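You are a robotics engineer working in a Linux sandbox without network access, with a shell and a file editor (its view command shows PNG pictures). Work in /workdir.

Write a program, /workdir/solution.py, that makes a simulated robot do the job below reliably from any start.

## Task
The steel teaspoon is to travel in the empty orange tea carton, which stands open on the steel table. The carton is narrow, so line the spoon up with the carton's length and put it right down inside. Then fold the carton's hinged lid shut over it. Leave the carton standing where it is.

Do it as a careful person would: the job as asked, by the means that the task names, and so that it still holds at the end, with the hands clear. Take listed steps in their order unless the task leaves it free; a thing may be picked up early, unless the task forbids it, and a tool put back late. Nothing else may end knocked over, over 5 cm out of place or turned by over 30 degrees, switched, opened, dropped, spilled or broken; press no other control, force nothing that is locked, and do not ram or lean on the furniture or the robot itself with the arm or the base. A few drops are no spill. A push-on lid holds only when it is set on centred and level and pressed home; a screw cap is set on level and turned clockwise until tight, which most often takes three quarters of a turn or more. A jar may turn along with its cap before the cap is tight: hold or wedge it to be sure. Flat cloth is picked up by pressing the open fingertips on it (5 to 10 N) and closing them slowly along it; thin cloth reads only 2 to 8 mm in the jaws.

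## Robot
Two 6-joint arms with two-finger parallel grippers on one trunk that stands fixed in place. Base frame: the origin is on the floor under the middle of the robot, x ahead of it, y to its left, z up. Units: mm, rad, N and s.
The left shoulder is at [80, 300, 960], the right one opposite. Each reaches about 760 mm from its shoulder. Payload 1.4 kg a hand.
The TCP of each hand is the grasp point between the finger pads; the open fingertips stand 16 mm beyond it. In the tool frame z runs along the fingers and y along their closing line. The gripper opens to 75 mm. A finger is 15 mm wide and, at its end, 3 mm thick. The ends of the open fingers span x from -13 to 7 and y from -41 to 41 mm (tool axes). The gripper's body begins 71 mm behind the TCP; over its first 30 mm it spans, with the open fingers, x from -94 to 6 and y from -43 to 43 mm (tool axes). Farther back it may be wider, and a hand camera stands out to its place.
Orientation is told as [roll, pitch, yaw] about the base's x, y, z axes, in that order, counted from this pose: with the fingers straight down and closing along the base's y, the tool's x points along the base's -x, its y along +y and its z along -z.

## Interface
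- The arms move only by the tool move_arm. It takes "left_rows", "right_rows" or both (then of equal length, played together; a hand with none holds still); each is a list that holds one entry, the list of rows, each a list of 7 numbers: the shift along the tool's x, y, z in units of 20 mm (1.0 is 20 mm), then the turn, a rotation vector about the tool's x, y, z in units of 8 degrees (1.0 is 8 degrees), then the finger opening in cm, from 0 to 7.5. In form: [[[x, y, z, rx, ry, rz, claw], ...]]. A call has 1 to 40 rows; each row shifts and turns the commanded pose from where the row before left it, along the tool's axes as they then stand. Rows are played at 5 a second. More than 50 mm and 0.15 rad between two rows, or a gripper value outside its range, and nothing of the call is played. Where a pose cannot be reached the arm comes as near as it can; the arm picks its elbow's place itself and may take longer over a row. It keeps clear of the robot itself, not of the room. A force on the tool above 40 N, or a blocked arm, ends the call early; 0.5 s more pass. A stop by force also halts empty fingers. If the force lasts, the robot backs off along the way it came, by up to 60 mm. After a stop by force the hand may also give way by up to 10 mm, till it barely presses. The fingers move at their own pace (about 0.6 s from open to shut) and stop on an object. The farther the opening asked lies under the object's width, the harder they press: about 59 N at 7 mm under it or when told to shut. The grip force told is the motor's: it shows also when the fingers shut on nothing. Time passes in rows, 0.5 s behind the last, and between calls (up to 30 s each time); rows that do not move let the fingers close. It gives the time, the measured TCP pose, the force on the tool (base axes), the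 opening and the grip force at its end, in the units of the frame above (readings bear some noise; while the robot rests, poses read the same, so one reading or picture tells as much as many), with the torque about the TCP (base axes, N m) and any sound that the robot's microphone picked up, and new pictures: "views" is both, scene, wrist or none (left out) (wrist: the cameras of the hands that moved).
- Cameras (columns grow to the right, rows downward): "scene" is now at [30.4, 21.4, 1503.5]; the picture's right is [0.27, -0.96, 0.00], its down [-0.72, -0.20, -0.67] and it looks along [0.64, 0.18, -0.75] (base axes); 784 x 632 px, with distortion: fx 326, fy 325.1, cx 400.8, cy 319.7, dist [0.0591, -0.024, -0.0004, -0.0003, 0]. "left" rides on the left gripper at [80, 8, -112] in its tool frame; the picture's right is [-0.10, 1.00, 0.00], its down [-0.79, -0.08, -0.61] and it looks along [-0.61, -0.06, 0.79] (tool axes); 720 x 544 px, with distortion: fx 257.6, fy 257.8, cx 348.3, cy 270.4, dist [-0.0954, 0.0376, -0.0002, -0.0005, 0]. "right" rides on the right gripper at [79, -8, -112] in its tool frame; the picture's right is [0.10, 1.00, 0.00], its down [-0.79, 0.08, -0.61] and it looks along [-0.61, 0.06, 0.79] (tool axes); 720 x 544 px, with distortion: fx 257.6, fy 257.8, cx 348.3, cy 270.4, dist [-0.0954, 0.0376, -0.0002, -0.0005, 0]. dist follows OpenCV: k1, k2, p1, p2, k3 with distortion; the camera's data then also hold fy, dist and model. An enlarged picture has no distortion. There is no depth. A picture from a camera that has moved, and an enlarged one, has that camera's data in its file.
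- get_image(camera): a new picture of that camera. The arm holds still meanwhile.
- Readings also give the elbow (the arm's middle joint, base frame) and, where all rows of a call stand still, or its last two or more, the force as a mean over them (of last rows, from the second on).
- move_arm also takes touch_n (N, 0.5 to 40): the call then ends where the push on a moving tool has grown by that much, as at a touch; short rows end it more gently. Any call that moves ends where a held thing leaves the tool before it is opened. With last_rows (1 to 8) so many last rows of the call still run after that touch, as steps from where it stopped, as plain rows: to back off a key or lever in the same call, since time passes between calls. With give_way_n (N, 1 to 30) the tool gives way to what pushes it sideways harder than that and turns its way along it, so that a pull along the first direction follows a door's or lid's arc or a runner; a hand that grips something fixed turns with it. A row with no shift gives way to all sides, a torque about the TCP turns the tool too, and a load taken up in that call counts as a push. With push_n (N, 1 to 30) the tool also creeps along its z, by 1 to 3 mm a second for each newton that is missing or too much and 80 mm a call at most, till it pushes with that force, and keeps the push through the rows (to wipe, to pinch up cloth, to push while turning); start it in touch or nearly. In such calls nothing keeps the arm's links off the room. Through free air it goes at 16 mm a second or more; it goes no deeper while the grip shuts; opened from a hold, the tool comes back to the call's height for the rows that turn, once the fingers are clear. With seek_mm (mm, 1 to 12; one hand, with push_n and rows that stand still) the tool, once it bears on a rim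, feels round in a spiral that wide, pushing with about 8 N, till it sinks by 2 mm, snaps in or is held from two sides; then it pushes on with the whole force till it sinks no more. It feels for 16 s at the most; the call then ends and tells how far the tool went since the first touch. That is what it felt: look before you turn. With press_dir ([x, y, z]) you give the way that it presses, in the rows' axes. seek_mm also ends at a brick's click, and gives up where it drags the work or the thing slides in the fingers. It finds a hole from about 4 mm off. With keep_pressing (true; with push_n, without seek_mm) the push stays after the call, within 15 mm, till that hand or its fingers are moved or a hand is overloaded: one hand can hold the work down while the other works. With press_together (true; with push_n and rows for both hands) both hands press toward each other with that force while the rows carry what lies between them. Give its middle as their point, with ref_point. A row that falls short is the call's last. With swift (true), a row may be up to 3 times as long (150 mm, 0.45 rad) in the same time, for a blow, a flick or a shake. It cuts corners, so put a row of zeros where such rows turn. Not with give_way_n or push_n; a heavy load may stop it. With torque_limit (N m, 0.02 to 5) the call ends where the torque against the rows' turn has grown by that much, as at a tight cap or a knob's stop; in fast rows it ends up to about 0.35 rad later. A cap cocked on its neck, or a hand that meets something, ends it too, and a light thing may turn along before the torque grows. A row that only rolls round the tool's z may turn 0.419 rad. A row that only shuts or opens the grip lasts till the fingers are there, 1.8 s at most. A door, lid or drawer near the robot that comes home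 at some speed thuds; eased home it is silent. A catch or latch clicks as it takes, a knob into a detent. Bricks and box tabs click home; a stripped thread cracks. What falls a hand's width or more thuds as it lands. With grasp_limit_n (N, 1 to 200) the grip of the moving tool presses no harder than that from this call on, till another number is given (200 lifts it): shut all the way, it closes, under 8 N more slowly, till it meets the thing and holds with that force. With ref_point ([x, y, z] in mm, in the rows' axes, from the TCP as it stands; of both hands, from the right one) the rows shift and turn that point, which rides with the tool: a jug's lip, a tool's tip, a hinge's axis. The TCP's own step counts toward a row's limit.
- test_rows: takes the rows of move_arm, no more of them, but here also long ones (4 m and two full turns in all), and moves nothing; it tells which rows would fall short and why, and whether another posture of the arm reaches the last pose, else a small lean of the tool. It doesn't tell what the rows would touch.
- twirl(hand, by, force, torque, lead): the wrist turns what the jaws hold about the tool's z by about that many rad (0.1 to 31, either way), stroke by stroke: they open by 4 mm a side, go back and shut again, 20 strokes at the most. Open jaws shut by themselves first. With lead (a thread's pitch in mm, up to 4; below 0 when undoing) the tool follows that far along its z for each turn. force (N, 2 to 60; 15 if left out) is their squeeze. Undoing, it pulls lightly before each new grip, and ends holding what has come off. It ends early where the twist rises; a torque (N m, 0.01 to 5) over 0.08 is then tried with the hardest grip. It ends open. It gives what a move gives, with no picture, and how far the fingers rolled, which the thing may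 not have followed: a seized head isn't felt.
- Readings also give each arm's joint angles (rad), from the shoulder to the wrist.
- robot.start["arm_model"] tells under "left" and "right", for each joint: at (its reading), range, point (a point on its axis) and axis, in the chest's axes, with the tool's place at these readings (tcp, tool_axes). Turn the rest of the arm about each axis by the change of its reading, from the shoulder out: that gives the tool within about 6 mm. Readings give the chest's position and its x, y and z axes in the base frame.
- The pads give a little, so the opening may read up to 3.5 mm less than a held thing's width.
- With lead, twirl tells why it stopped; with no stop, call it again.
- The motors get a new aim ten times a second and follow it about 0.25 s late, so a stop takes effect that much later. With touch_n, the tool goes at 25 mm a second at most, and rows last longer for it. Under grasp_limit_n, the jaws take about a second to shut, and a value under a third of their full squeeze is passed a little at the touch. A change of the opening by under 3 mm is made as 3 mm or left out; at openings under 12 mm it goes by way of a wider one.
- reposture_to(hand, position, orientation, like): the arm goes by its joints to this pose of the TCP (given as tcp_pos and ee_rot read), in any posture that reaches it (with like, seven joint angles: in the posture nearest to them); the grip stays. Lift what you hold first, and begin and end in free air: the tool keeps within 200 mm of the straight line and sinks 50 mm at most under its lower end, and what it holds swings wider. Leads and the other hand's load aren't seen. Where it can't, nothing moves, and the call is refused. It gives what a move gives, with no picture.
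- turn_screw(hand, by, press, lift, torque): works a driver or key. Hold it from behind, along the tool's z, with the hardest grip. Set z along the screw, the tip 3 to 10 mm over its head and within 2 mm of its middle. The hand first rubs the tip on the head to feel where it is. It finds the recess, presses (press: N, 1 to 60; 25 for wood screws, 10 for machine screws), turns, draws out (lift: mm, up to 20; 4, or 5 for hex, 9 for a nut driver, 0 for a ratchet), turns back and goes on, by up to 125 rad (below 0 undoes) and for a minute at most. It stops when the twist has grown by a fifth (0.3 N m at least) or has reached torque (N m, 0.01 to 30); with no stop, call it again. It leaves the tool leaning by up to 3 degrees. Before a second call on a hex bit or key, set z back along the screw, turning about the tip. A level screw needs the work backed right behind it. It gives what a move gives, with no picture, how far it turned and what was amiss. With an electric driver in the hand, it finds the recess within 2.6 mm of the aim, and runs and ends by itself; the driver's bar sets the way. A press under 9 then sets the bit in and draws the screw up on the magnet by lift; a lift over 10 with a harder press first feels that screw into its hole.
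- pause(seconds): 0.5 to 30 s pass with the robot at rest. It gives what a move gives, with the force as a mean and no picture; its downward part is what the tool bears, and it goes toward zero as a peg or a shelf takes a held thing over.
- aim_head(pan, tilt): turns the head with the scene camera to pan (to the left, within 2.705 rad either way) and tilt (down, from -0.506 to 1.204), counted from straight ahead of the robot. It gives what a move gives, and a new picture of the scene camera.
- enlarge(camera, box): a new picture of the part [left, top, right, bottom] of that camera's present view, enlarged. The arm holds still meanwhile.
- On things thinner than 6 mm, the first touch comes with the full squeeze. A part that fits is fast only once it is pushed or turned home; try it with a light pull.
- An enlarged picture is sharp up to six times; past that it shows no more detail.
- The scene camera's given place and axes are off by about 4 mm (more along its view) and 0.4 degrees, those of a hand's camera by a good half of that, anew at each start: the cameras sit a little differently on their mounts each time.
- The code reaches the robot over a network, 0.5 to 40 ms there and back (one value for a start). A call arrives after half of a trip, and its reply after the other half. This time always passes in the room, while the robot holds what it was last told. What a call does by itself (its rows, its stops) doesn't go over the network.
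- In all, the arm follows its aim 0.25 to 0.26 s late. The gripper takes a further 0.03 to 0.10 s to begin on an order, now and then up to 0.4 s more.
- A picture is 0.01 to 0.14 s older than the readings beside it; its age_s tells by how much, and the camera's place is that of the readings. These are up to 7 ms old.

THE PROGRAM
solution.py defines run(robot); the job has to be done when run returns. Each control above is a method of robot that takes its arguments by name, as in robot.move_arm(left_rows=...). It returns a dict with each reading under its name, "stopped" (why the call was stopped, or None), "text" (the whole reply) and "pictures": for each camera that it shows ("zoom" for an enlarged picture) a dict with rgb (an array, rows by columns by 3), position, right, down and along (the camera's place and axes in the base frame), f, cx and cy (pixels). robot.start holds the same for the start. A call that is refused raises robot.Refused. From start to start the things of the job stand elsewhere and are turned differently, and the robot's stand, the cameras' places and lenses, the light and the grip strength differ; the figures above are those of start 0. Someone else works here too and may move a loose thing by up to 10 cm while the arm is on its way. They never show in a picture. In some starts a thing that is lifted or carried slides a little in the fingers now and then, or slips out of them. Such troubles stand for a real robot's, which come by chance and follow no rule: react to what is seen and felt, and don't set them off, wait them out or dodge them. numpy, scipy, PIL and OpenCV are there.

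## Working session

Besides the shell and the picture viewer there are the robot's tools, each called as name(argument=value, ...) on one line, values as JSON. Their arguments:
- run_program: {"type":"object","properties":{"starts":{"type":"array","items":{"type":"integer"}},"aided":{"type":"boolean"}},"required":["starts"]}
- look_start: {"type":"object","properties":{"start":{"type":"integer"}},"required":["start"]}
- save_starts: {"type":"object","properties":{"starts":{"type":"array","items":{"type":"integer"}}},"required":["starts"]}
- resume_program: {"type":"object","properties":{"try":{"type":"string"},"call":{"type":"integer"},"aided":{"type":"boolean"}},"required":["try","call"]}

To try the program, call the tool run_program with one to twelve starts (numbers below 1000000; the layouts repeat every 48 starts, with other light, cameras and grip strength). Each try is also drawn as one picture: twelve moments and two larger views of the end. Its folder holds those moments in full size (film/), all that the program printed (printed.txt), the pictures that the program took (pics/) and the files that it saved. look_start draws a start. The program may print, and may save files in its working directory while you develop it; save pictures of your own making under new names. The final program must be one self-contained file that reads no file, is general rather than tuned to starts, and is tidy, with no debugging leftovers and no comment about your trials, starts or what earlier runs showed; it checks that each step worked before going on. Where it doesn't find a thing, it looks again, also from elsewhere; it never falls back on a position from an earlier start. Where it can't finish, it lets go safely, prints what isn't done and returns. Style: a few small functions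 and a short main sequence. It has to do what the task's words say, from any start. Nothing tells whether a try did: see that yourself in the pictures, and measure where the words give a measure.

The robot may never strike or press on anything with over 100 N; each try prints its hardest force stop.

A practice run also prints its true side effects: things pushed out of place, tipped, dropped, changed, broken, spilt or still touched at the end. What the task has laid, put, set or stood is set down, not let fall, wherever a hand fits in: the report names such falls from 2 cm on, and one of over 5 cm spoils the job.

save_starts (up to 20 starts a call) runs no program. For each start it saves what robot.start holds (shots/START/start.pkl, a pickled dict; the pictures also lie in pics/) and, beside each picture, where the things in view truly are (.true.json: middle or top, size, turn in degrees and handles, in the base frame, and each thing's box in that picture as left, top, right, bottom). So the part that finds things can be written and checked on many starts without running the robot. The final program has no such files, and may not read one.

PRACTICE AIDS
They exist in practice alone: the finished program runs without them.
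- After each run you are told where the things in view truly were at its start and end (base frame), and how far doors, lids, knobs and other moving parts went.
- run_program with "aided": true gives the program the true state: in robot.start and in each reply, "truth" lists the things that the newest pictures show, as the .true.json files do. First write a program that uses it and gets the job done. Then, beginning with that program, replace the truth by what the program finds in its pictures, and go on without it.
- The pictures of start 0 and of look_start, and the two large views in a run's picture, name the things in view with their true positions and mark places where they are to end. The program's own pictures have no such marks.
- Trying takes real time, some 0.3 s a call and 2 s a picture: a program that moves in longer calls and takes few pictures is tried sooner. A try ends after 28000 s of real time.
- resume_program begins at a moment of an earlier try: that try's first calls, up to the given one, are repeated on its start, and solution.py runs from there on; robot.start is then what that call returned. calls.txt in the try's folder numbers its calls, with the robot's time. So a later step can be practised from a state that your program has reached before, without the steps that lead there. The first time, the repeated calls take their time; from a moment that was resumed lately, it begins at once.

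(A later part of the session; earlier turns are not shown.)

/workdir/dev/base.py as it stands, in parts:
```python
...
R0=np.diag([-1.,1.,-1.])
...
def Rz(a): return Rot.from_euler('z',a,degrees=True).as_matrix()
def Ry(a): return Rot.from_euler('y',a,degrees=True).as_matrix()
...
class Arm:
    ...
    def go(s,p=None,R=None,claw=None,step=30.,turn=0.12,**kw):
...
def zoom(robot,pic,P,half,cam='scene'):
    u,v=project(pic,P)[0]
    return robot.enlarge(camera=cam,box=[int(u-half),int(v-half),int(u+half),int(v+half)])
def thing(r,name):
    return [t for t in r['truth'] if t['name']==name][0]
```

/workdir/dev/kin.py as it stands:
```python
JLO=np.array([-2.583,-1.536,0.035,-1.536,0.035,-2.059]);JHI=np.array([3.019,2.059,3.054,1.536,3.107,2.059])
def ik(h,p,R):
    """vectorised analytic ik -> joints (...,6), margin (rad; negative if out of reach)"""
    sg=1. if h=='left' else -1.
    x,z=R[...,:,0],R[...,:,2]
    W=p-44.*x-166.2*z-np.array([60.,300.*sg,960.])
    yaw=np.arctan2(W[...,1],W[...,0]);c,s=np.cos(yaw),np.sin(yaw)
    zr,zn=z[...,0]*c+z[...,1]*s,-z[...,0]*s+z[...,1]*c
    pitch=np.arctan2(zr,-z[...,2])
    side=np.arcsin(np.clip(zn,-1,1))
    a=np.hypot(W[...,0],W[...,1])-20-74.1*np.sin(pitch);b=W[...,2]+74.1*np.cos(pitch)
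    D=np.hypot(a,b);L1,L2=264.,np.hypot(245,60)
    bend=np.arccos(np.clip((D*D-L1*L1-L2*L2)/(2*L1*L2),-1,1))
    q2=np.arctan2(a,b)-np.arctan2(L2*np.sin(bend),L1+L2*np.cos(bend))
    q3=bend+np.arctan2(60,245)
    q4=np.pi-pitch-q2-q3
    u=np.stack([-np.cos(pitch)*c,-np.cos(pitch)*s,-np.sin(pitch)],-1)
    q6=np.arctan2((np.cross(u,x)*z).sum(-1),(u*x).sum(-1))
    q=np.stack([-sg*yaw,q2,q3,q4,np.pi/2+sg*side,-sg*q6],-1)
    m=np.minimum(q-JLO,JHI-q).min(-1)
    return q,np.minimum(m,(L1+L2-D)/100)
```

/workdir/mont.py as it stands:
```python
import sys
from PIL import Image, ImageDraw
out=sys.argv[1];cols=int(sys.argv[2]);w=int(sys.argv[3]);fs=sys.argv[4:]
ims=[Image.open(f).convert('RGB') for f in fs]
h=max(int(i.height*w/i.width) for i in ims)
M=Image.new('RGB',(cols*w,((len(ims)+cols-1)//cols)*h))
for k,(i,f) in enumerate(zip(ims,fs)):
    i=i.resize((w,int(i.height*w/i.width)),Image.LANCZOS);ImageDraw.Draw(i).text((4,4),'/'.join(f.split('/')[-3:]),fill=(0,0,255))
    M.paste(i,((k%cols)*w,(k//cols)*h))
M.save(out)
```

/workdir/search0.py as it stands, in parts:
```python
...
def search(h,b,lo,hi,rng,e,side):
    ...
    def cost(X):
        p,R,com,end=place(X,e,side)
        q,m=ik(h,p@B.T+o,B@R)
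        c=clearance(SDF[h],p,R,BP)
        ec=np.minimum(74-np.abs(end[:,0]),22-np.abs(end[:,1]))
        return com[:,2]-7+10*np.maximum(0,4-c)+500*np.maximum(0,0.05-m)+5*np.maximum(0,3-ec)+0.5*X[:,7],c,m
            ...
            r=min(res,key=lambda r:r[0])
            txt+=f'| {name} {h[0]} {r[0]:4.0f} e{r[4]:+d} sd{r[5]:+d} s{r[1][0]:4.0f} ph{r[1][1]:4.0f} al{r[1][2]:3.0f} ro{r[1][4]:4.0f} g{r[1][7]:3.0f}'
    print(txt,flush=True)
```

```bash
cd /workdir; python3 - <<'E'
s=open('search0.py').read()
s=s.replace("        ec=np.minimum(","""        edge=p[:,None]+R[:,None,:,2]*np.linspace(16,-70,12)[None,:,None]
        out=np.maximum(np.abs(edge[...,0])-72,np.abs(edge[...,1])-25)
        c=np.minimum(c,np.where(np.minimum(out,100-edge[...,2]).max(1)>0,-np.minimum(out,100-edge[...,2]).max(1)-10,99))
        ec=np.minimum(""")
s=s.replace("""txt+=f'| {name} {h[0]} {r[0]:4.0f} e{r[4]:+d} sd{r[5]:+d} s{r[1][0]:4.0f} ph{r[1][1]:4.0f} al{r[1][2]:3.0f} ro{r[1][4]:4.0f} g{r[1][7]:3.0f}'""",
"""txt+=f'|{name[0]}{h[0]} {r[0]:.0f} '+(f'{r[4]:+d}{r[5]:+d} s{r[1][0]:.0f} p{r[1][1]:.0f} a{r[1][2]:.0f} r{r[1][4]:.0f}' if r[0]<70 else '')""")
open('search0.py','w').write(s)
E
(OMP_NUM_THREADS=1 python3 search0.py 0 > s0.txt &  OMP_NUM_THREADS=1 python3 search0.py 1 > s1.txt; wait); cat s0.txt s1.txt | sort -n
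```

```text
 0 |tl 52 +1-1 s-50 p19 a75 r-21|tr 46 -1-1 s-62 p32 a55 r-5|fl 4 +1+1 s-48 p108 a1 r58|fr 5 -1+1 s-32 p112 a1 r-69
 1 |tl 46 -1-1 s-62 p29 a55 r-15|tr 48 -1-1 s-62 p29 a60 r-22|fl 38 +1-1 s-62 p-47 a41 r-66|fr 27 -1+1 s-2 p87 a15 r-80
 2 |tl 35 -1-1 s-62 p-32 a37 r-41|tr 32 +1-1 s-56 p11 a32 r5|fl 2 +1+1 s-46 p110 a0 r-65|fr 34 +1-1 s-58 p10 a35 r5
 3 |tl 47 -1-1 s-62 p31 a57 r-10|tr 45 -1-1 s-59 p22 a48 r-11|fl 2 -1+1 s-51 p108 a0 r-56|fr 3 +1-1 s10 p-116 a1 r-73
 4 |tl 35 +1-1 s-62 p22 a37 r8|tr 106 |fl 16 +1+1 s-18 p106 a0 r62|fr 2 +1+1 s-60 p110 a0 r65
 5 |tl 25 -1+1 s-60 p-37 a24 r-11|tr 43 +1-1 s-57 p21 a49 r4|fl 30 +1-1 s-62 p-1 a29 r13|fr 25 +1+1 s8 p87 a23 r-69
 6 |tl 49 +1+1 s-62 p-18 a63 r1|tr 48 -1+1 s-48 p-20 a58 r-0|fl 38 -1-1 s-62 p-55 a41 r66|fr 40 +1+1 s-62 p-107 a43 r-3
 7 |tl 24 -1+1 s-62 p-31 a23 r-11|tr 36 +1-1 s-62 p14 a37 r7|fl 32 -1-1 s-42 p-26 a33 r-8|fr 20 +1+1 s-7 p95 a2 r-64
 8 |tl 52 -1+1 s-62 p-11 a71 r8|tr 45 -1-1 s-60 p30 a52 r-2|fl 14 -1+1 s-31 p99 a0 r-47|fr 2 -1+1 s-38 p113 a0 r-66
 9 |tl 35 -1-1 s-60 p-19 a36 r-32|tr 40 +1-1 s-62 p24 a44 r13|fl 37 -1-1 s-62 p-17 a37 r-34|fr 34 +1+1 s-4 p81 a32 r74
10 |tl 52 +1-1 s-62 p-40 a75 r-45|tr 38 -1-1 s-62 p15 a40 r-11|fl 45 +1+1 s-62 p-129 a53 r80|fr 2 -1+1 s-54 p113 a0 r-65
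11 |tl 43 +1+1 s-62 p-13 a49 r2|tr 51 -1-1 s-55 p30 a60 r-2|fl 31 +1+1 s-60 p76 a1 r-52|fr 2 -1+1 s-25 p110 a0 r-40
12 |tl 48 -1-1 s-52 p22 a59 r-13|tr 33 -1-1 s-62 p6 a34 r-15|fl 39 +1+1 s-62 p-98 a43 r77|fr 3 -1+1 s-50 p107 a0 r-69
13 |tl 36 +1-1 s-61 p-13 a38 r32|tr 39 -1-1 s-62 p-39 a43 r-76|fl 35 -1-1 s-59 p-0 a36 r-17|fr 2 +1+1 s-39 p108 a0 r-58
14 |tl 37 +1-1 s-62 p-40 a39 r52|tr 48 +1-1 s-62 p22 a60 r66|fl 28 -1+1 s-35 p103 a0 r55|fr 48 +1-1 s-62 p18 a60 r72
15 |tl 30 +1-1 s-46 p-18 a30 r8|tr 45 +1-1 s-61 p18 a54 r25|fl 29 +1-1 s-58 p-14 a29 r7|fr 2 +1+1 s-17 p113 a0 r64
16 |tl 33 -1-1 s-62 p-22 a34 r-25|tr 36 +1-1 s-62 p10 a38 r2|fl 32 +1-1 s-62 p2 a31 r12|fr 32 -1+1 s-62 p-61 a32 r-1
17 |tl 44 +1-1 s-62 p35 a52 r-1|tr 119 |fl 29 +1+1 s-33 p93 a0 r65|fr 115 
18 |tl 31 +1+1 s-62 p-24 a32 r13|tr 36 -1-1 s-62 p-23 a39 r-41|fl 33 -1-1 s-62 p8 a31 r-7|fr 38 +1-1 s-62 p-4 a40 r31
19 |tl 32 +1-1 s-62 p6 a30 r14|tr 45 +1-1 s-49 p23 a53 r0|fl 38 +1-1 s-61 p2 a41 r21|fr 2 +1-1 s0 p130 a0 r25
20 |tl 40 -1-1 s-53 p15 a44 r-11|tr 31 -1-1 s-55 p5 a31 r-8|fl 2 -1+1 s-32 p102 a0 r-65|fr 22 -1+1 s-58 p107 a0 r-79
21 |tl 44 +1-1 s-62 p34 a52 r1|tr 107 |fl 20 +1+1 s1 p93 a18 r73|fr 2 +1+1 s-9 p111 a0 r72
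22 |tl 27 +1+1 s-57 p-40 a24 r12|tr 44 +1-1 s-62 p3 a51 r49|fl 33 +1+1 s-62 p-53 a32 r15|fr 43 -1-1 s-62 p-16 a50 r-70
23 |tl 35 -1-1 s-62 p-24 a34 r-24|tr 41 +1-1 s-62 p29 a46 r6|fl 34 -1-1 s-62 p-22 a36 r-26|fr 21 +1+1 s0 p92 a19 r76
24 |tl 32 +1-1 s-62 p8 a31 r5|tr 58 -1-1 s-62 p-40 a75 r76|fl 30 -1+1 s-62 p-60 a30 r-3|fr 52 +1+1 s-62 p-129 a75 r69
25 |tl 38 +1-1 s-60 p17 a42 r2|tr 74 |fl 24 +1+1 s-38 p103 a0 r69|fr 2 +1+1 s-34 p111 a0 r57
26 |tl 31 +1+1 s-49 p-40 a31 r14|tr 35 +1-1 s-61 p-4 a35 r25|fl 32 -1-1 s-62 p10 a31 r-9|fr 38 -1-1 s-62 p-22 a41 r-34
27 |tl 34 +1-1 s-62 p20 a35 r4|tr 41 +1-1 s-62 p24 a36 r7|fl 34 +1-1 s-62 p14 a31 r9|fr 2 +1+1 s-18 p101 a0 r-68
28 |tl 38 -1-1 s-62 p19 a39 r-4|tr 42 +1-1 s-62 p-13 a48 r57|fl 39 +1-1 s-62 p-47 a42 r52|fr 43 +1-1 s-62 p-29 a49 r78
29 |tl 38 +1-1 s-62 p-32 a41 r44|tr 31 -1+1 s-57 p-38 a31 r-13|fl 2 -1+1 s-29 p103 a0 r51|fr 36 +1-1 s-54 p-2 a38 r9
30 |tl 52 +1-1 s-49 p-40 a75 r-33|tr 43 -1-1 s-61 p20 a49 r-12|fl 41 -1+1 s-62 p-119 a46 r-80|fr 39 +1+1 s-62 p-82 a43 r78
31 |tl 27 -1+1 s-62 p-36 a26 r-13|tr 40 -1-1 s-62 p-40 a44 r-80|fl 32 -1-1 s-49 p-19 a33 r-18|fr 11 +1+1 s-4 p116 a9 r72
32 |tl 27 -1+1 s-61 p-32 a26 r-13|tr 38 -1-1 s-62 p-40 a41 r-65|fl 30 -1-1 s-62 p-3 a29 r-16|fr 15 +1+1 s-4 p112 a7 r80
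33 |tl 46 -1-1 s-62 p15 a44 r-13|tr 37 +1-1 s-62 p-40 a39 r54|fl 3 -1+1 s-29 p106 a0 r-73|fr 4 -1+1 s-17 p116 a1 r64
34 |tl 76 |tr 37 -1-1 s-58 p19 a40 r-3|fl 3 -1+1 s-35 p101 a0 r-46|fr 23 -1+1 s-54 p108 a0 r-67
35 |tl 26 -1+1 s-60 p-37 a25 r-10|tr 44 +1-1 s-62 p9 a51 r9|fl 29 +1-1 s-56 p-6 a29 r10|fr 37 +1-1 s-62 p16 a40 r7
36 |tl 27 +1+1 s-62 p-40 a26 r12|tr 39 -1-1 s-62 p-27 a43 r-54|fl 29 -1-1 s-62 p-1 a28 r-15|fr 40 -1-1 s-62 p-40 a45 r-80
37 |tl 36 -1-1 s-62 p22 a38 r-6|tr 38 +1-1 s-62 p-40 a41 r67|fl 2 -1+1 s-62 p115 a0 r-67|fr 2 -1+1 s-62 p108 a0 r64
38 |tl 25 -1+1 s-60 p-39 a24 r-10|tr 150 |fl 31 -1+1 s-58 p-48 a30 r-21|fr 147 
39 |tl 37 -1-1 s-62 p12 a40 r-23|tr 41 -1-1 s-62 p-18 a46 r-59|fl 2 -1+1 s-19 p114 a0 r69|fr 5 +1+1 s-58 p104 a3 r-54
40 |tl 34 +1-1 s-62 p-12 a34 r26|tr 50 +1-1 s-62 p26 a66 r21|fl 28 +1-1 s-62 p2 a27 r8|fr 5 +1+1 s-29 p116 a3 r68
41 |tl 35 +1-1 s-62 p11 a37 r5|tr 52 -1-1 s-49 p22 a75 r-2|fl 36 -1+1 s-59 p-85 a39 r14|fr 2 -1+1 s-56 p109 a0 r-59
42 |tl 148 |tr 130 |fl 2 +1+1 s-15 p116 a0 r60|fr 2 -1+1 s-1 p112 a0 r-68
43 |tl 40 -1-1 s-46 p-3 a42 r-3|tr 33 +1-1 s-62 p-22 a33 r26|fl 31 -1-1 s-62 p9 a31 r-3|fr 37 +1-1 s-62 p-10 a29 r23
44 |tl 35 +1-1 s-60 p10 a31 r12|tr 42 +1-1 s-52 p18 a47 r2|fl 2 +1+1 s-61 p106 a0 r-66|fr 2 +1+1 s-28 p109 a0 r64
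45 |tl 36 -1-1 s-62 p-2 a37 r-24|tr 39 -1-1 s-62 p-40 a43 r-73|fl 37 +1-1 s-62 p-13 a39 r34|fr 3 +1+1 s-40 p105 a0 r-63
46 |tl 38 -1-1 s-62 p-33 a41 r-46|tr 47 +1-1 s-62 p31 a58 r27|fl 36 -1-1 s-62 p-19 a38 r-38|fr 47 +1-1 s-62 p26 a58 r43
47 |tl 38 +1-1 s-62 p-26 a41 r51|tr 39 -1-1 s-62 p-40 a43 r-73|fl 39 -1-1 s-62 p3 a42 r-29|fr 2 +1+1 s-36 p119 a0 r-46
```

```bash
cd /workdir; cat > dev/e3.py <<'E'
def run(robot):
    s=robot.start
    b=thing(s,'tea box');sp=thing(s,'teaspoon')
    A=Arm(robot,'right')
    S=Rz(sp['yaw']);c=np.array([*sp['centre'][:2],904.])
    R=S@Ry(0)@Rz(0)@R0
    g=c+S[:,0]*(-55)
    print(ik('right',g+[0,0,16],R),ik('right',g+[0,0,80],R))
    r=A.go(g+[0,0,80],R,claw=3.0,views='both')
    r=A.go(g+[0,0,30],step=10,views='wrist')
    for z in (24,21,18,15,12,9):
        r=A.go(g+[0,0,z]);r=A.go()
    robot.enlarge(camera='right',box=[200,150,500,400])
    r=A.go(g+[0,0,14])
    r=A.go(claw=0);r=A.go(views='wrist');print(thing(r,'teaspoon'))
    r=A.go(g+[0,0,80],step=10,views='both');print(thing(r,'teaspoon'))
    robot.enlarge(camera='right',box=[200,150,500,400])
    zoom(robot,r['pictures']['scene'],A.p,60)
E
cat dev/base.py dev/kin.py dev/e3.py > solution.py
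```

```text
(no output)
```

run_program(starts=[20], aided=true)

```text
start 20: the program ran to its end; ended at 17 s after 21 calls; force stops 0; side effects: teaspoon is still touched; picture: runs/007_start20/film.png
truly, at the start (base frame, mm): teaspoon middle [456.0, -234.0, 911.0], turned 57.0 degrees; tea box middle [531.0, -30.0, 954.0], turned -7.0 degrees; tea box lid middle [536.0, 7.0, 1036.0], turned to 105.0 degrees (shut 0.0, open 105.0); red jar lid middle [548.0, 339.0, 907.0], turned -90.0 degrees; can opener head middle [245.0, 643.0, 917.0], slid to -0.0 (shut 0.0, open 100.0)
truly, at the end (base frame, mm): teaspoon middle [458.0, -236.0, 976.0], turned 53.0 degrees; tea box middle [531.0, -30.0, 954.0], turned -7.0 degrees; tea box lid middle [536.0, 7.0, 1036.0], turned to 105.0 degrees (shut 0.0, open 105.0); red jar lid middle [548.0, 339.0, 907.0], turned -90.0 degrees; silver drive wheel middle [270.0, 643.0, 953.0], turned to 0.0 degrees (shut 0.0, open 360.0); can opener head middle [245.0, 643.0, 917.0], slid to -0.0 (shut 0.0, open 100.0); can opener crank middle [153.0, 643.0, 1017.0], turned to 0.0 degrees (shut 0.0, open 360.0); dish brush middle [465.0, -590.0, 733.0], turned -87.0 degrees
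truly, parts that move: tea box lid turns from 0 (shut) to 105 (open) degrees: 105 at the start, 105 to 105 on the way, 105 at the end; can opener head slides from 0 (shut) to 100 (open) mm: -0 at the start, -0 to -0 on the way, -0 at the end; silver drive wheel turns from 0 (shut) to 360 (open) degrees: 0 at the start, 0 to 0 on the way, 0 at the end; can opener crank turns from 0 (shut) to 360 (open) degrees: 0 at the start, 0 to 0 on the way, 0 at the end
8901581,  1.45218794,  1.2003889 ,  1.57079633,
       -0.85028048]), np.float64(0.3356111021609909)) (array([ 0.14455719,  0.48812502,  1.19910633,  1.4543613 ,  1.57079633,
       -0.85028048]), np.float64(0.0816386979541237))
right cmd [ 426.  -280.1  984. ] err [-0.5 -1.4  1.5] [ 0.  -0.7 -0.4] F [-3.2, -0.4, -0.5] w 30.2 stop None
right cmd [ 426.  -280.1  934. ] err [ 0.1 -0.8  1.2] [ 0.  -0.3 -0.3] F [2.9, -0.5, 2.2] w 30.2 stop None
right cmd [ 426.  -280.1  928. ] err [ 0.1 -0.7  2.3] [-0.  -0.4 -0.3] F [0.9, 0.9, 0.7] w 30.2 stop None
right cmd [ 426.  -280.1  928. ] err [-0.  -0.6  2.3] [-0.  -0.4 -0.3] F [-0.1, 0.2, 1.0] w 30.2 stop None
right cmd [ 426.  -280.1  925. ] err [-0.8 -0.6  1.3] [-0.  -0.3 -0.3] F [0.5, -0.1, 1.1] w 30.2 stop None
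right cmd [ 426.  -280.1  925. ] err [-0.9 -0.6  1.3] [-0.  -0.3 -0.3] F [1.0, 0.0, 1.3] w 30.2 stop None
right cmd [ 426.  -280.1  922. ] err [-0.7 -0.6  2.7] [ 0.  -0.3 -0.3] F [1.1, -0.1, 1.4] w 30.2 stop None
right cmd [ 426.  -280.1  922. ] err [-0.8 -0.6  1.9] [ 0.  -0.3 -0.3] F [1.4, -0.1, 1.9] w 30.2 stop None
right cmd [ 426.  -280.1  919. ] err [-0.2  0.1  3.5] [ 0.  -0.5 -0.3] F [0.1, -0.4, 1.3] w 30.2 stop None
right cmd [ 426.  -280.1  919. ] err [-0.2  0.1  3.5] [ 0.  -0.5 -0.3] F [0.2, -0.9, 1.3] w 30.2 stop None
right cmd [ 426.  -280.1  916. ] err [-0.2  0.3  3. ] [ 0.  -0.5 -0.2] F [0.0, 0.9, 1.5] w 30.2 stop None
right cmd [ 426.  -280.1  916. ] err [-0.2  0.3  3. ] [ 0.  -0.5 -0.2] F [0.9, 0.7, 1.9] w 30.2 stop None
right cmd [ 426.  -280.1  913. ] err [0.3 0.1 5.6] [ 0.1 -0.7 -0.2] F [2.0, -0.2, 4.6] w 30.2 stop None
right cmd [ 426.  -280.1  913. ] err [0.2 0.1 5.6] [ 0.1 -0.7 -0.2] F [3.4, 0.1, 4.0] w 30.2 stop None
right cmd [ 426.  -280.1  918. ] err [-0.7  0.2  0.9] [-0.  -0.5 -0.2] F [-2.0, -0.6, -1.2] w 30.2 stop None
right cmd [ 426.  -280.1  918. ] err [-0.6 -0.6  0.9] [ 0.  -0.4 -0.3] F [-3.8, -1.2, 0.1] w 7.9 stop None
right cmd [ 426.  -280.1  918. ] err [-0.6 -0.6  0.9] [ 0.  -0.4 -0.3] F [-4.0, -1.3, -0.1] w 7.9 stop None
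{'name': 'teaspoon', 'centre': [459.0, -236.0, 911.0], 'size': [140.0, 29.0, 14.0], 'yaw': 53.0, 'tilt': 0, 'foot_top_z': [904.0, 918.0], 'handles': [[447.0, -251.0, 911.0]]}
right cmd [ 426.  -280.1  984. ] err [-1.5 -0.1  0.1] [-0.  -0.3 -0.1] F [-5.5, -0.8, -2.3] w 7.9 stop None
{'name': 'teaspoon', 'centre': [458.0, -236.0, 976.0], 'size': [140.0, 29.0, 14.0], 'yaw': 53.0, 'tilt': 0, 'foot_top_z': [969.0, 983.0], 'handles': [[447.0, -252.0, 976.0]]}
```

```bash
cd /workdir; ls runs/007_start20/pics/*.png | xargs -n1 basename | tr '\n' ' '; cd runs/007_start20/pics; python3 ../../../mont.py ../../../view/a.png 3 640 001_right.png 002_right.png $(ls *zoom.png) $(ls *_right.png | tail -1)
```

```text
000_left.png 000_right.png 000_scene.png 001_right.png 001_scene.png 002_right.png 017_zoom.png 020_right.png 021_right.png 021_scene.png 022_zoom.png 023_zoom.png 
```

View /workdir/view/a.png

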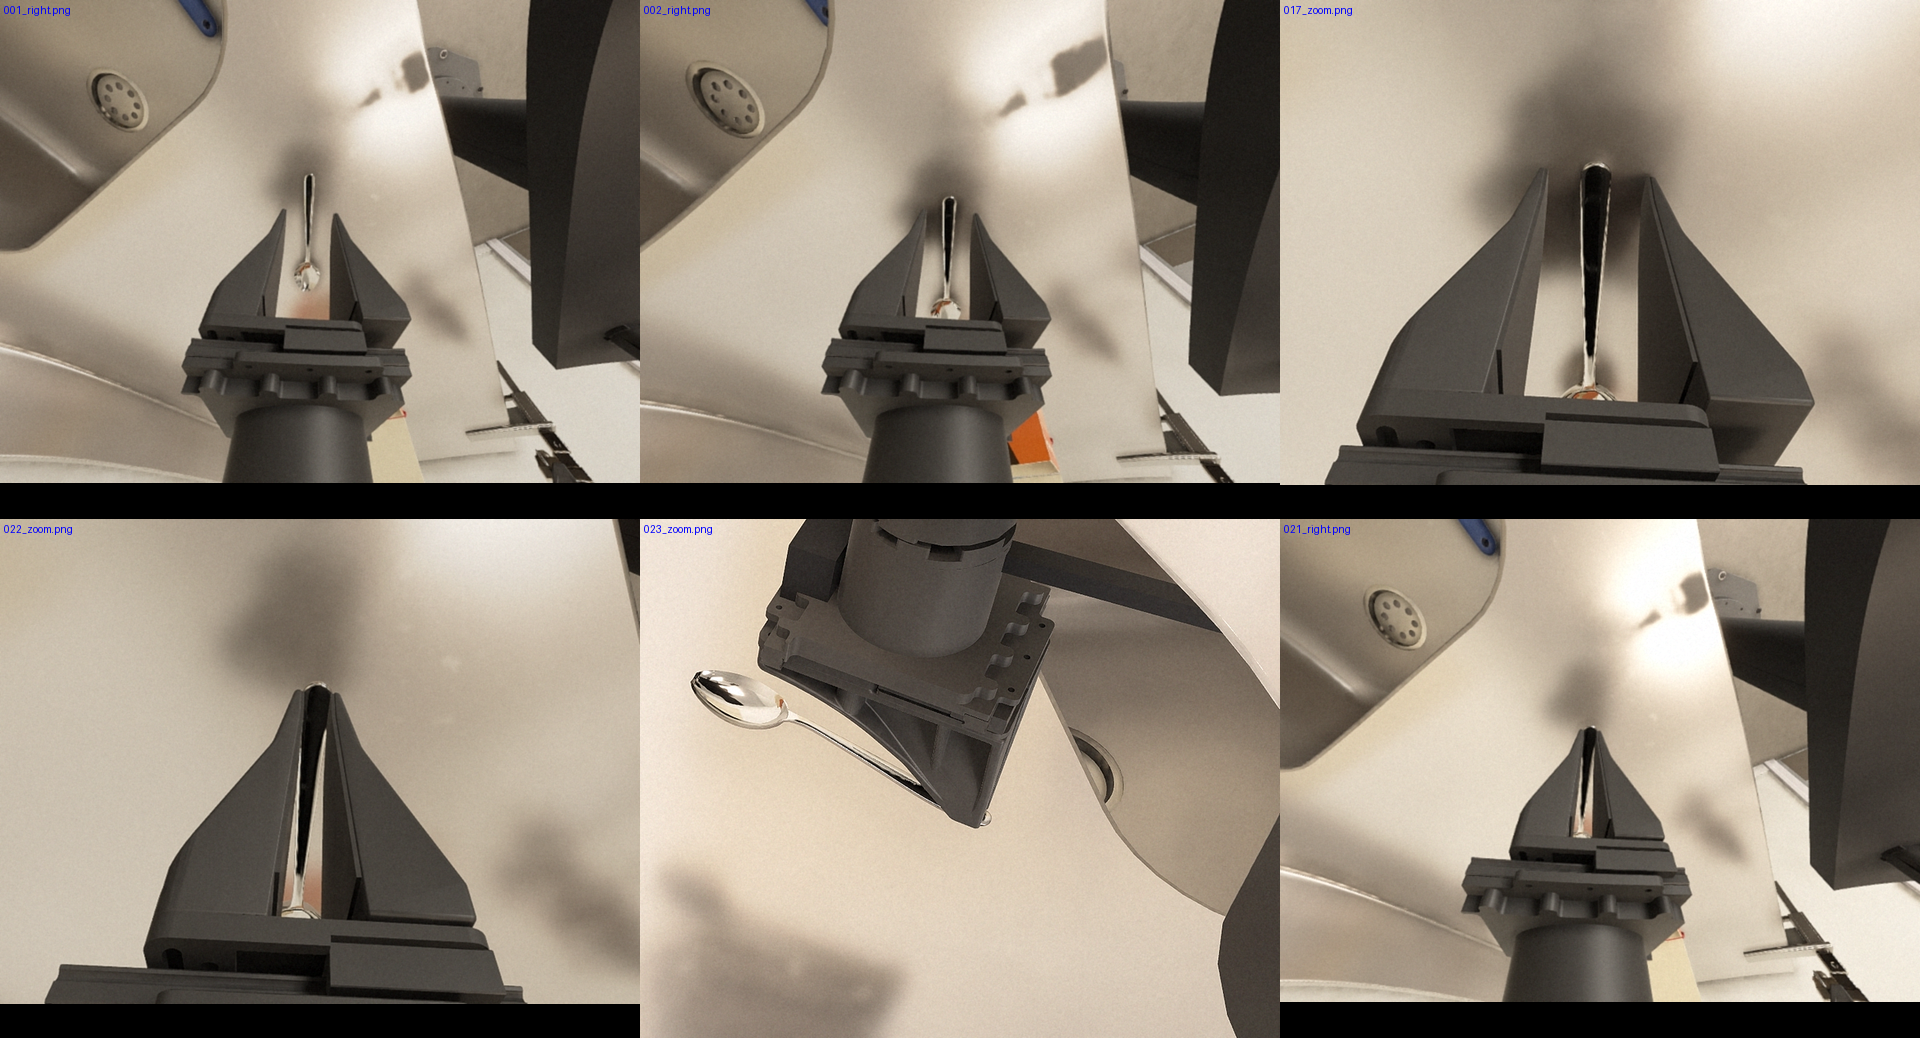

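```bash
cd /workdir; tail -4 runs/007_start20/calls.txt; cat > dev/e4.py <<'E'
def E(ax,a): return Rot.from_euler(ax,a,degrees=True).as_matrix()
def run(robot):
    s=robot.start
    A=Arm(robot,'right');A.claw=0
    b=dict(centre=[531,-30,954],yaw=-7)
    B=Rz(b['yaw']);o=np.array([531,-30,904.])
    al=55;
    S=B@E('y',al)
    tip=o+B@np.array([62,-3,6]);R=S@R0
    p=tip-S[:,0]*130-R[:,2]*11
    print(p,ik('right',p,R))
    R=B@E('y',-40)@R0
    A.go(A.p+[-20,0,60],E('y',-15)@A.R)
    A.go([470,-200,1100],Rz(45)@E('y',-45)@R0)
    al=55
    S=B@Rz(180)@E('y',al);R=S@Rz(180)@R0
    print(ik('right',o+[0,0,150],R))
    r=A.go(views='both');print(thing(r,'teaspoon'))
E
cat > dev/e4.py <<'E'
def E(ax,a): return Rot.from_euler(ax,a,degrees=True).as_matrix()
def run(robot):
    s=robot.start
    A=Arm(robot,'right');A.claw=0
    r=A.go([330,-300,1010]);
    R=Rz(53)@E('y',0)@R0
    r=A.go([330,-300,1010],Rz(110)@R0)
    al=50
    R=Rz(110)@E('y',al)@R0
    S=Rz(110)@E('y',al)
    p=np.array([400,-320,904+6+130*np.sin(np.radians(al))])-R[:,2]*11
    print(ik('right',p,R))
    r=A.go(p+[0,0,15],R,views='both');print(thing(r,'teaspoon'))
    r=A.go(p+[0,0,3],R,views='both');print(thing(r,'teaspoon'))
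    r=A.go(claw=1.5);r=A.go(views='both');print(r['text'][-300:]);print(thing(r,'teaspoon'))
    r=A.go(p+[0,0,30],R)
E
cat dev/base.py dev/kin.py dev/e4.py > solution.py
```

```text
18 15.1 s move_arm
19 17.0 s move_arm
20 17.1 s enlarge
21 17.1 s enlarge
```

resume_program(try="007_start20", call=19, aided=true)

```text
start 20: the program ran to its end; ended at 26 s after 7 calls; force stops 0; side effects: none; picture: runs/008_start20/film.png
truly, at the start (base frame, mm): teaspoon middle [456.0, -234.0, 911.0], turned 57.0 degrees; tea box middle [531.0, -30.0, 954.0], turned -7.0 degrees; tea box lid middle [536.0, 7.0, 1036.0], turned to 105.0 degrees (shut 0.0, open 105.0); red jar lid middle [548.0, 339.0, 907.0], turned -90.0 degrees; can opener head middle [245.0, 643.0, 917.0], slid to -0.0 (shut 0.0, open 100.0)
truly, at the end (base frame, mm): teaspoon middle [401.0, -323.0, 911.0], turned 109.0 degrees; tea box middle [531.0, -30.0, 954.0], turned -7.0 degrees; tea box lid middle [536.0, 7.0, 1036.0], turned to 105.0 degrees (shut 0.0, open 105.0); red jar lid middle [548.0, 339.0, 907.0], turned -90.0 degrees; can opener head middle [245.0, 643.0, 917.0], slid to -0.0 (shut 0.0, open 100.0); dish brush middle [465.0, -590.0, 733.0], turned -87.0 degrees
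truly, parts that move: tea box lid turns from 0 (shut) to 105 (open) degrees: 105 at the start, 105 to 105 on the way, 105 at the end; can opener head slides from 0 (shut) to 100 (open) mm: -0 at the start, -0 to -0 on the way, -0 at the end; silver drive wheel turns from 0 (shut) to 360 (open) degrees: 0 at the start, 0 to 0 on the way, 0 at the end; can opener crank turns from 0 (shut) to 360 (open) degrees: 0 at the start, 0 to 0 on the way, 0 at the end
right cmd [ 330. -300. 1010.] err [ 1.8  1.3 -2.2] [-0.1  0.8  0.1] F [6.3, 0.6, 3.2] w 7.9 stop None
right cmd [ 330. -300. 1010.] err [ 2.2  0.5 -1.3] [-0.1  0.6 -0.4] F [3.8, -0.7, 2.1] w 7.9 stop None
(array([ 0.44138086,  0.21305745,  1.81606526,  1.22189168,  2.43840169,
       -1.42775395]), np.float64(0.3141083200918786))
right cmd [ 397.1 -312.1 1031.7] err [-0.2 -0.5  0.3] [ 0.5  0.6 -0.1] F [-1.7, -2.2, -0.1] w 7.9 stop None
{'name': 'teaspoon', 'centre': [392.0, -285.0, 988.0], 'size': [140.0, 29.0, 14.0], 'yaw': 108.0, 'tilt': 48, 'foot_top_z': [931.0, 1045.0], 'handles': [[396.0, -298.0, 1002.0]]}
right cmd [ 397.1 -312.1 1019.7] err [1.6 0.5 1.9] [ 0.8  0.1 -0.1] F [-0.1, -0.1, 1.8] w 7.9 stop None
{'name': 'teaspoon', 'centre': [394.0, -284.0, 977.0], 'size': [140.0, 29.0, 14.0], 'yaw': 108.0, 'tilt': 48, 'foot_top_z': [920.0, 1034.0], 'handles': [[398.0, -297.0, 992.0]]}
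right cmd [ 397.1 -312.1 1019.7] err [ 1.1 -0.   0. ] [ 0.5  0.2 -0.1] F [0.6, 0.4, 2.0] w 15.1 stop None
right cmd [ 397.1 -312.1 1019.7] err [ 1.1 -0.   0. ] [0.5 0.2 0. ] F [1.0, -0.3, 1.3] w 15.1 stop None
right_joint angles: [0.438, 0.211, 0.0, 1.799, 1.234, 2.429, -1.433]
right_elbow: [128.0, -267.9, 1218.0]
right joints allow a turn about the tool's z of: [3.665, -0.524]
chest position: [0.1, -0.1, 960.0]
chest axes: [[1.0, 0.0, 0.0], [0.0, 1.0, 0.0], [0.0, 0.0, 1.0]]
head pan, tilt: [-0.068, 0.82]
{'name': 'teaspoon', 'centre': [401.0, -323.0, 911.0], 'size': [140.0, 29.0, 14.0], 'yaw': 109.0, 'tilt': 13, 'foot_top_z': [901.0, 922.0], 'handles': [[407.0, -341.0, 911.0]]}
right cmd [ 397.1 -312.1 1046.7] err [ 0.6 -1.5 -7.5] [-0.   1.2 -0. ] F [0.6, 0.8, -3.4] w 15.1 stop None
```

```bash
cd /workdir; cat > dev/e4.py <<'E'
def E(ax,a): return Rot.from_euler(ax,a,degrees=True).as_matrix()
def run(robot):
    s=robot.start
    A=Arm(robot,'right');A.claw=0
    B=Rz(-7);o=np.array([531,-30,904.])
    r=A.go([400,-260,1010])
    R=B@E('x',15)@E('y',-25)@R0
    r=A.go([400,-200,1070],R)
    p=o+B@np.array([-60,-5,125])
    print(ik('right',p,R))
    r=A.go([400,-60,1080],R)
    r=A.go(p,R,views='both');print(thing(r,'teaspoon'))
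    R=B@E('x',10)@E('y',10)@R0
    p=o+B@np.array([-58,-5,95])
    print(ik('right',p,R))
    r=A.go(p,R,step=10,views='both');print(thing(r,'teaspoon'))
    r=A.go(claw=1.5);r=A.go(views='both');print(r['text'][-300:]);print(thing(r,'teaspoon'))
    r=A.go(p+[-30,-20,50],B@E('y',-20)@R0,views='both');print(thing(r,'teaspoon'))
E
cat dev/base.py dev/kin.py dev/e4.py > solution.py
```

```text
(no output)
```

resume_program(try="007_start20", call=19, aided=true)

```text
start 20: the program ran to its end; ended at 28 s after 8 calls; force stops 0; side effects: none; picture: runs/009_start20/film.png
truly, at the start (base frame, mm): teaspoon middle [456.0, -234.0, 911.0], turned 57.0 degrees; tea box middle [531.0, -30.0, 954.0], turned -7.0 degrees; tea box lid middle [536.0, 7.0, 1036.0], turned to 105.0 degrees (shut 0.0, open 105.0); red jar lid middle [548.0, 339.0, 907.0], turned -90.0 degrees; can opener head middle [245.0, 643.0, 917.0], slid to -0.0 (shut 0.0, open 100.0)
truly, at the end (base frame, mm): teaspoon middle [535.0, -32.0, 915.0], turned -18.0 degrees; tea box middle [534.0, -31.0, 954.0], turned -7.0 degrees; tea box lid middle [539.0, 6.0, 1036.0], turned to 105.0 degrees (shut 0.0, open 105.0); red jar lid middle [548.0, 339.0, 907.0], turned -90.0 degrees; can opener head middle [245.0, 643.0, 917.0], slid to -0.0 (shut 0.0, open 100.0)
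truly, parts that move: tea box lid turns from 0 (shut) to 105 (open) degrees: 105 at the start, 105 to 105 on the way, 105 at the end; can opener head slides from 0 (shut) to 100 (open) mm: -0 at the start, -0 to -0 on the way, -0 at the end; silver drive wheel turns from 0 (shut) to 360 (open) degrees: 0 at the start, 0 to 0 on the way, 0 at the end; can opener crank turns from 0 (shut) to 360 (open) degrees: 0 at the start, 0 to 0 on the way, 0 at the end
right cmd [ 400. -260. 1010.] err [ 6.6  0.7 -5.4] [ 0.1 -0.1  0.3] F [3.6, -0.5, 0.5] w 7.9 stop None
right cmd [ 400. -200. 1070.] err [ 1.9 -0.6 -3.8] [-0.4  1.3  0.1] F [6.8, -0.9, 4.4] w 7.9 stop None
(array([0.55470995, 0.58686826, 0.91089327, 1.14548456, 1.65274798,
       0.71437528]), np.float64(0.2874357998171581))
right cmd [ 400.  -60. 1080.] err [-0.9 -0.4 -0.4] [0.4 0.2 0.4] F [-4.7, -3.8, -5.2] w 7.9 stop None
right cmd [ 470.8  -27.7 1029. ] err [-2.1 -0.1  0.9] [ 0.1  0.3 -0. ] F [0.0, 0.8, 0.1] w 7.9 stop None
{'name': 'teaspoon', 'centre': [527.0, -48.0, 1039.0], 'size': [140.0, 29.0, 14.0], 'yaw': -17.0, 'tilt': 28, 'foot_top_z': [1000.0, 1078.0], 'handles': [[510.0, -43.0, 1031.0]]}
(array([0.45668593, 1.0970112 , 0.24017101, 1.85777476, 1.33033785,
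       0.55710219]), np.float64(-0.6820717911080635))
right cmd [472.8 -27.9 999. ] err [21.6 13.5 38.2] [  5.1 -31.5  -6.2] F [-8.1, -4.6, -5.1] w 7.9 stop None
{'name': 'teaspoon', 'centre': [543.0, -39.0, 1013.0], 'size': [140.0, 29.0, 14.0], 'yaw': -15.0, 'tilt': 23, 'foot_top_z': [981.0, 1045.0], 'handles': [[525.0, -34.0, 1007.0]]}
right cmd [472.8 -27.9 999. ] err [21.5 13.2 21.2] [  4.  -29.7  -6.1] F [-6.2, -3.0, -6.0] w 15.1 stop None
right cmd [472.8 -27.9 999. ] err [22.4 13.7 23.3] [  4.2 -30.1  -6.2] F [-6.5, -3.1, -6.6] w 15.1 stop None
 0.0
right_joint angles: [0.518, 0.869, 0.0, 0.44, 1.368, 1.539, 0.682]
right_elbow: [253.1, -190.0, 1130.0]
right joints allow a turn about the tool's z of: [1.396, 0.0]
chest position: [0.1, -0.1, 960.0]
chest axes: [[1.0, 0.0, 0.0], [0.0, 1.0, 0.0], [0.0, 0.0, 1.0]]
head pan, tilt: [-0.068, 0.82]
{'name': 'teaspoon', 'centre': [535.0, -32.0, 915.0], 'size': [140.0, 29.0, 14.0], 'yaw': -18.0, 'tilt': 0, 'foot_top_z': [908.0, 922.0], 'handles': [[516.0, -27.0, 915.0]]}
right cmd [ 442.8  -47.9 1049. ] err [-22.8   1.6  -4.6] [ -0.2 -22.8  -5.1] F [6.0, 5.9, 4.6] w 15.1 stop None
{'name': 'teaspoon', 'centre': [535.0, -32.0, 915.0], 'size': [140.0, 29.0, 14.0], 'yaw': -18.0, 'tilt': 0, 'foot_top_z': [908.0, 922.0], 'handles': [[516.0, -27.0, 915.0]]}
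```

```bash
cd /workdir; cat > dev/e4.py <<'E'
def E(ax,a): return Rot.from_euler(ax,a,degrees=True).as_matrix()
def run(robot):
    s=robot.start
    A=Arm(robot,'right');A.claw=0
    r=A.go([400,-270,1010],views='both');print(thing(r,'teaspoon'))
    r=A.go(claw=1.5);print(r['text'][-700:]);r=A.go(views='both');print(thing(r,'teaspoon'))
    r=A.go([350,-300,1020])
E
cat dev/base.py dev/kin.py dev/e4.py > solution.py
```

```text
(no output)
```

resume_program(try="007_start20", call=19, aided=true)

```text
start 20: the program ran to its end; ended at 21 s after 4 calls; force stops 0; side effects: none; picture: runs/010_start20/film.png
truly, at the start (base frame, mm): teaspoon middle [456.0, -234.0, 911.0], turned 57.0 degrees; tea box middle [531.0, -30.0, 954.0], turned -7.0 degrees; tea box lid middle [536.0, 7.0, 1036.0], turned to 105.0 degrees (shut 0.0, open 105.0); red jar lid middle [548.0, 339.0, 907.0], turned -90.0 degrees; can opener head middle [245.0, 643.0, 917.0], slid to -0.0 (shut 0.0, open 100.0)
truly, at the end (base frame, mm): teaspoon middle [441.0, -226.0, 911.0], turned 54.0 degrees; tea box middle [531.0, -30.0, 954.0], turned -7.0 degrees; tea box lid middle [536.0, 7.0, 1036.0], turned to 105.0 degrees (shut 0.0, open 105.0); red jar lid middle [548.0, 339.0, 907.0], turned -90.0 degrees; silver drive wheel middle [270.0, 643.0, 953.0], turned to 0.0 degrees (shut 0.0, open 360.0); can opener head middle [245.0, 643.0, 917.0], slid to -0.0 (shut 0.0, open 100.0); can opener crank middle [153.0, 643.0, 1017.0], turned to 0.0 degrees (shut 0.0, open 360.0); dish brush middle [465.0, -590.0, 733.0], turned -87.0 degrees
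truly, parts that move: tea box lid turns from 0 (shut) to 105 (open) degrees: 105 at the start, 105 to 105 on the way, 105 at the end; can opener head slides from 0 (shut) to 100 (open) mm: -0 at the start, -0 to -0 on the way, -0 at the end; silver drive wheel turns from 0 (shut) to 360 (open) degrees: 0 at the start, 0 to 0 on the way, 0 at the end; can opener crank turns from 0 (shut) to 360 (open) degrees: 0 at the start, 0 to 0 on the way, 0 at the end
right cmd [ 400. -270. 1010.] err [ 6.4  0.1 -4.8] [-0.  -0.   0.3] F [7.5, -0.4, 2.3] w 7.9 stop None
{'name': 'teaspoon', 'centre': [441.0, -226.0, 997.0], 'size': [140.0, 29.0, 14.0], 'yaw': 54.0, 'tilt': 0, 'foot_top_z': [989.0, 1004.0], 'handles': [[429.0, -242.0, 996.0]]}
right cmd [ 400. -270. 1010.] err [ 6.4 -0.2 -5. ] [0.  0.  0.3] F [1.0, 0.9, -1.8] w 15.1 stop None
 0.0, -0.03]
left_grip_width: 74.9
left_gripper_force: 0.0
left_joint angles: [-0.005, 0.084, 0.0, 1.525, 1.527, 1.578, -0.005]
left_elbow: [102.0, 300.0, 1222.9]
right_tcp_pos: [406.4, -270.2, 1005.0]
right_ee_rot: [-0.004, -0.003, 0.999]
right_contact_force: [1.0, 0.9, -1.8]
right_mean force: [0.44, -0.21, -1.39]
right_torque: [0.05, -0.13, -0.01]
right_grip_width: 15.1
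right_gripper_force: 0.1
right_joint angles: [0.178, 0.415, 0.0, 1.222, 1.499, 1.571, -0.819]
right_elbow: [184.2, -278.0, 1202.1]
right joints allow a turn about the tool's z of: [0.524, -1.222]
chest position: [0.1, -0.1, 960.0]
chest axes: [[1.0, 0.0, 0.0], [0.0, 1.0, 0.0], [0.0, 0.0, 1.0]]
head pan, tilt: [-0.068, 0.82]
right cmd [ 400. -270. 1010.] err [ 6.5 -0.2 -5. ] [-0.  -0.   0.3] F [-0.3, -0.5, -1.3] w 15.1 stop None
{'name': 'teaspoon', 'centre': [441.0, -226.0, 911.0], 'size': [140.0, 29.0, 14.0], 'yaw': 54.0, 'tilt': 0, 'foot_top_z': [904.0, 918.0], 'handles': [[429.0, -242.0, 911.0]]}
right cmd [ 350. -300. 1020.] err [ 2.2  1.5 -0.9] [-0.1  1.1  0.1] F [6.1, 1.7, 3.0] w 15.1 stop None
```

View /workdir/runs/009_start20/film.png

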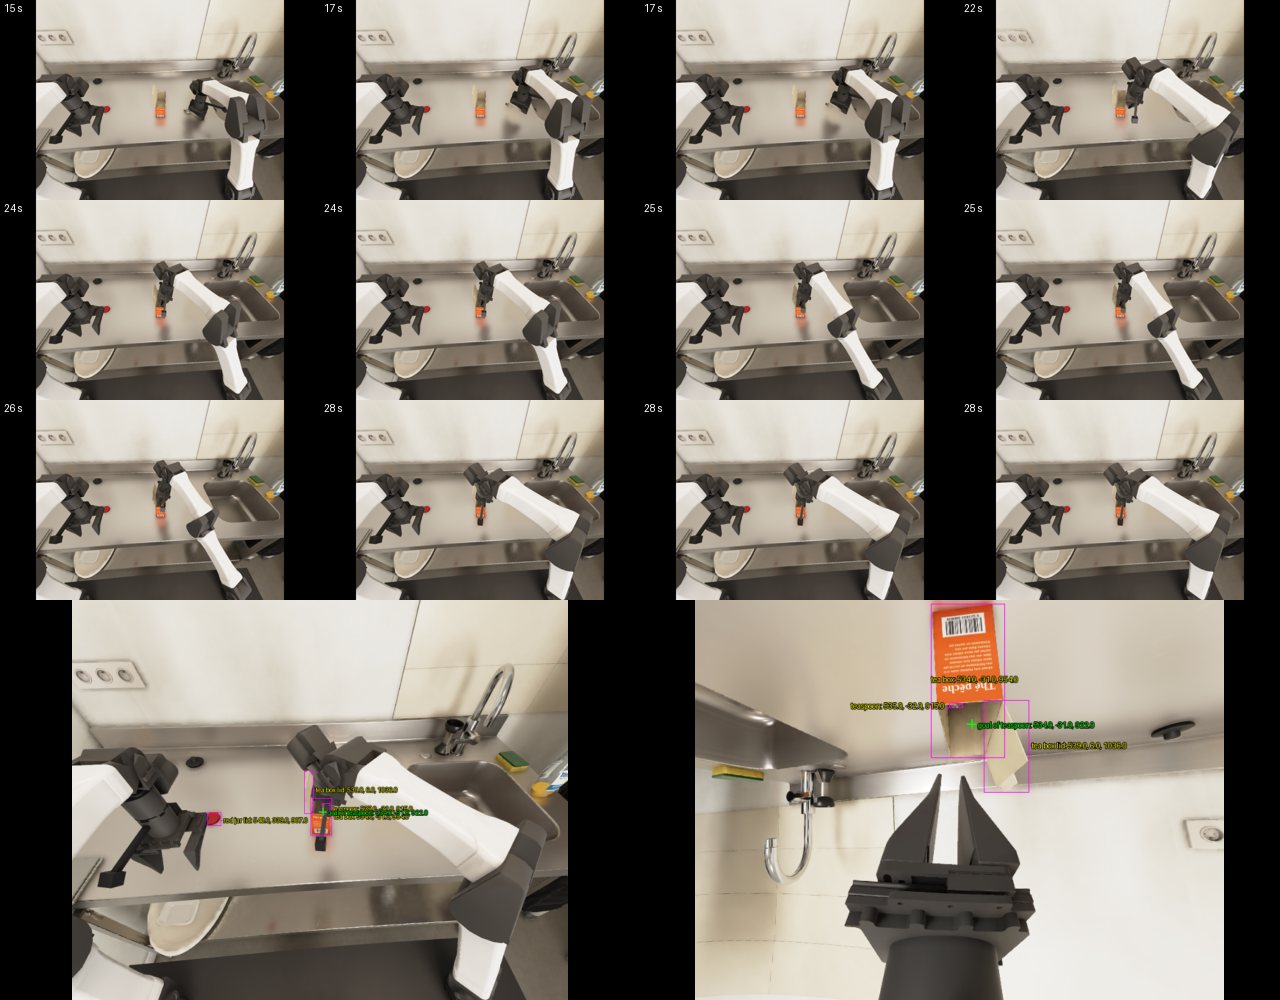

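```bash
cd /workdir; cat > dev/e5.py <<'E'
def E(ax,a): return Rot.from_euler(ax,a,degrees=True).as_matrix()
def show(r):
    T={t['name']:t for t in r['truth']}
    print('   lid',T.get('tea box lid',{}).get('now'),'box',[T.get('tea box',{}).get(k) for k in('centre','yaw','tilt')],'spoon',[T.get('teaspoon',{}).get(k) for k in('centre','yaw','tilt')],[l for l in r['text'].split('\n') if 'sound' in l or 'hear' in l or 'reach' in l])
def run(robot):
    s=robot.start
    b=thing(s,'tea box');sp=thing(s,'teaspoon')
    A=Arm(robot,'right')
    S=Rz(sp['yaw']);c=np.array([*sp['centre'][:2],904.])
    R=S@R0
    g=c+S[:,0]*(-55)
    r=A.go(g+[0,0,80],R,claw=3.0)
    r=A.go(g+[0,0,13],step=10)
    r=A.go(claw=0);r=A.go()
    r=A.go(g+[0,0,80],step=10)
    B=Rz(-7);o=np.array([531,-30,904.])
    r=A.go([400,-260,1010])
    R=B@E('x',15)@E('y',-25)@R0
    r=A.go([400,-200,1070],R)
    R=B@Rz(10)@E('x',15)@E('y',-20)@R0
    p=o+B@np.array([-52,-5,112])
    r=A.go([400,-60,1070],R)
    r=A.go(p,R,views='both');show(r)
    r=A.go(claw=1.5);show(r);r=A.go(views='both');show(r)
    r=A.go(p+[-60,-40,50],B@E('x',15)@E('y',-35)@R0)
    r=A.go([330,-300,1060],E('y',-25)@R0,views='scene');show(r)
    b=thing(r,'tea box');B=Rz(b['yaw']);o=np.array([*b['centre'][:2],904.])
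    L=Arm(robot,'left')
    R=Rz(-55)@E('y',-55)@R0
    def tip(a,rad=45,off=3):
        a=np.radians(a)
        return o+B@np.array([-10,29-rad*np.cos(a)+off*np.sin(a),101+rad*np.sin(a)+off*np.cos(a)])-R[:,2]*16
    L.go([380,220,1060],R,claw=0)
    L.go(tip(105,45,30),R)
    for a in (105,95,85,75,65,55,45,35,25,15,8,2):
        r=L.go(tip(a),views='scene');show(r)
    r=L.go(tip(2)+[0,0,30],views='scene');show(r)
    r=L.go([380,220,1060],views='both');show(r)
    robot.pause(seconds=10)
    r=robot.get_image(camera='scene');show(r)
    zoom(robot,r['pictures']['scene'],o+[0,0,70],60)
E
cat dev/base.py dev/kin.py dev/e5.py > solution.py
```

```text
(no output)
```

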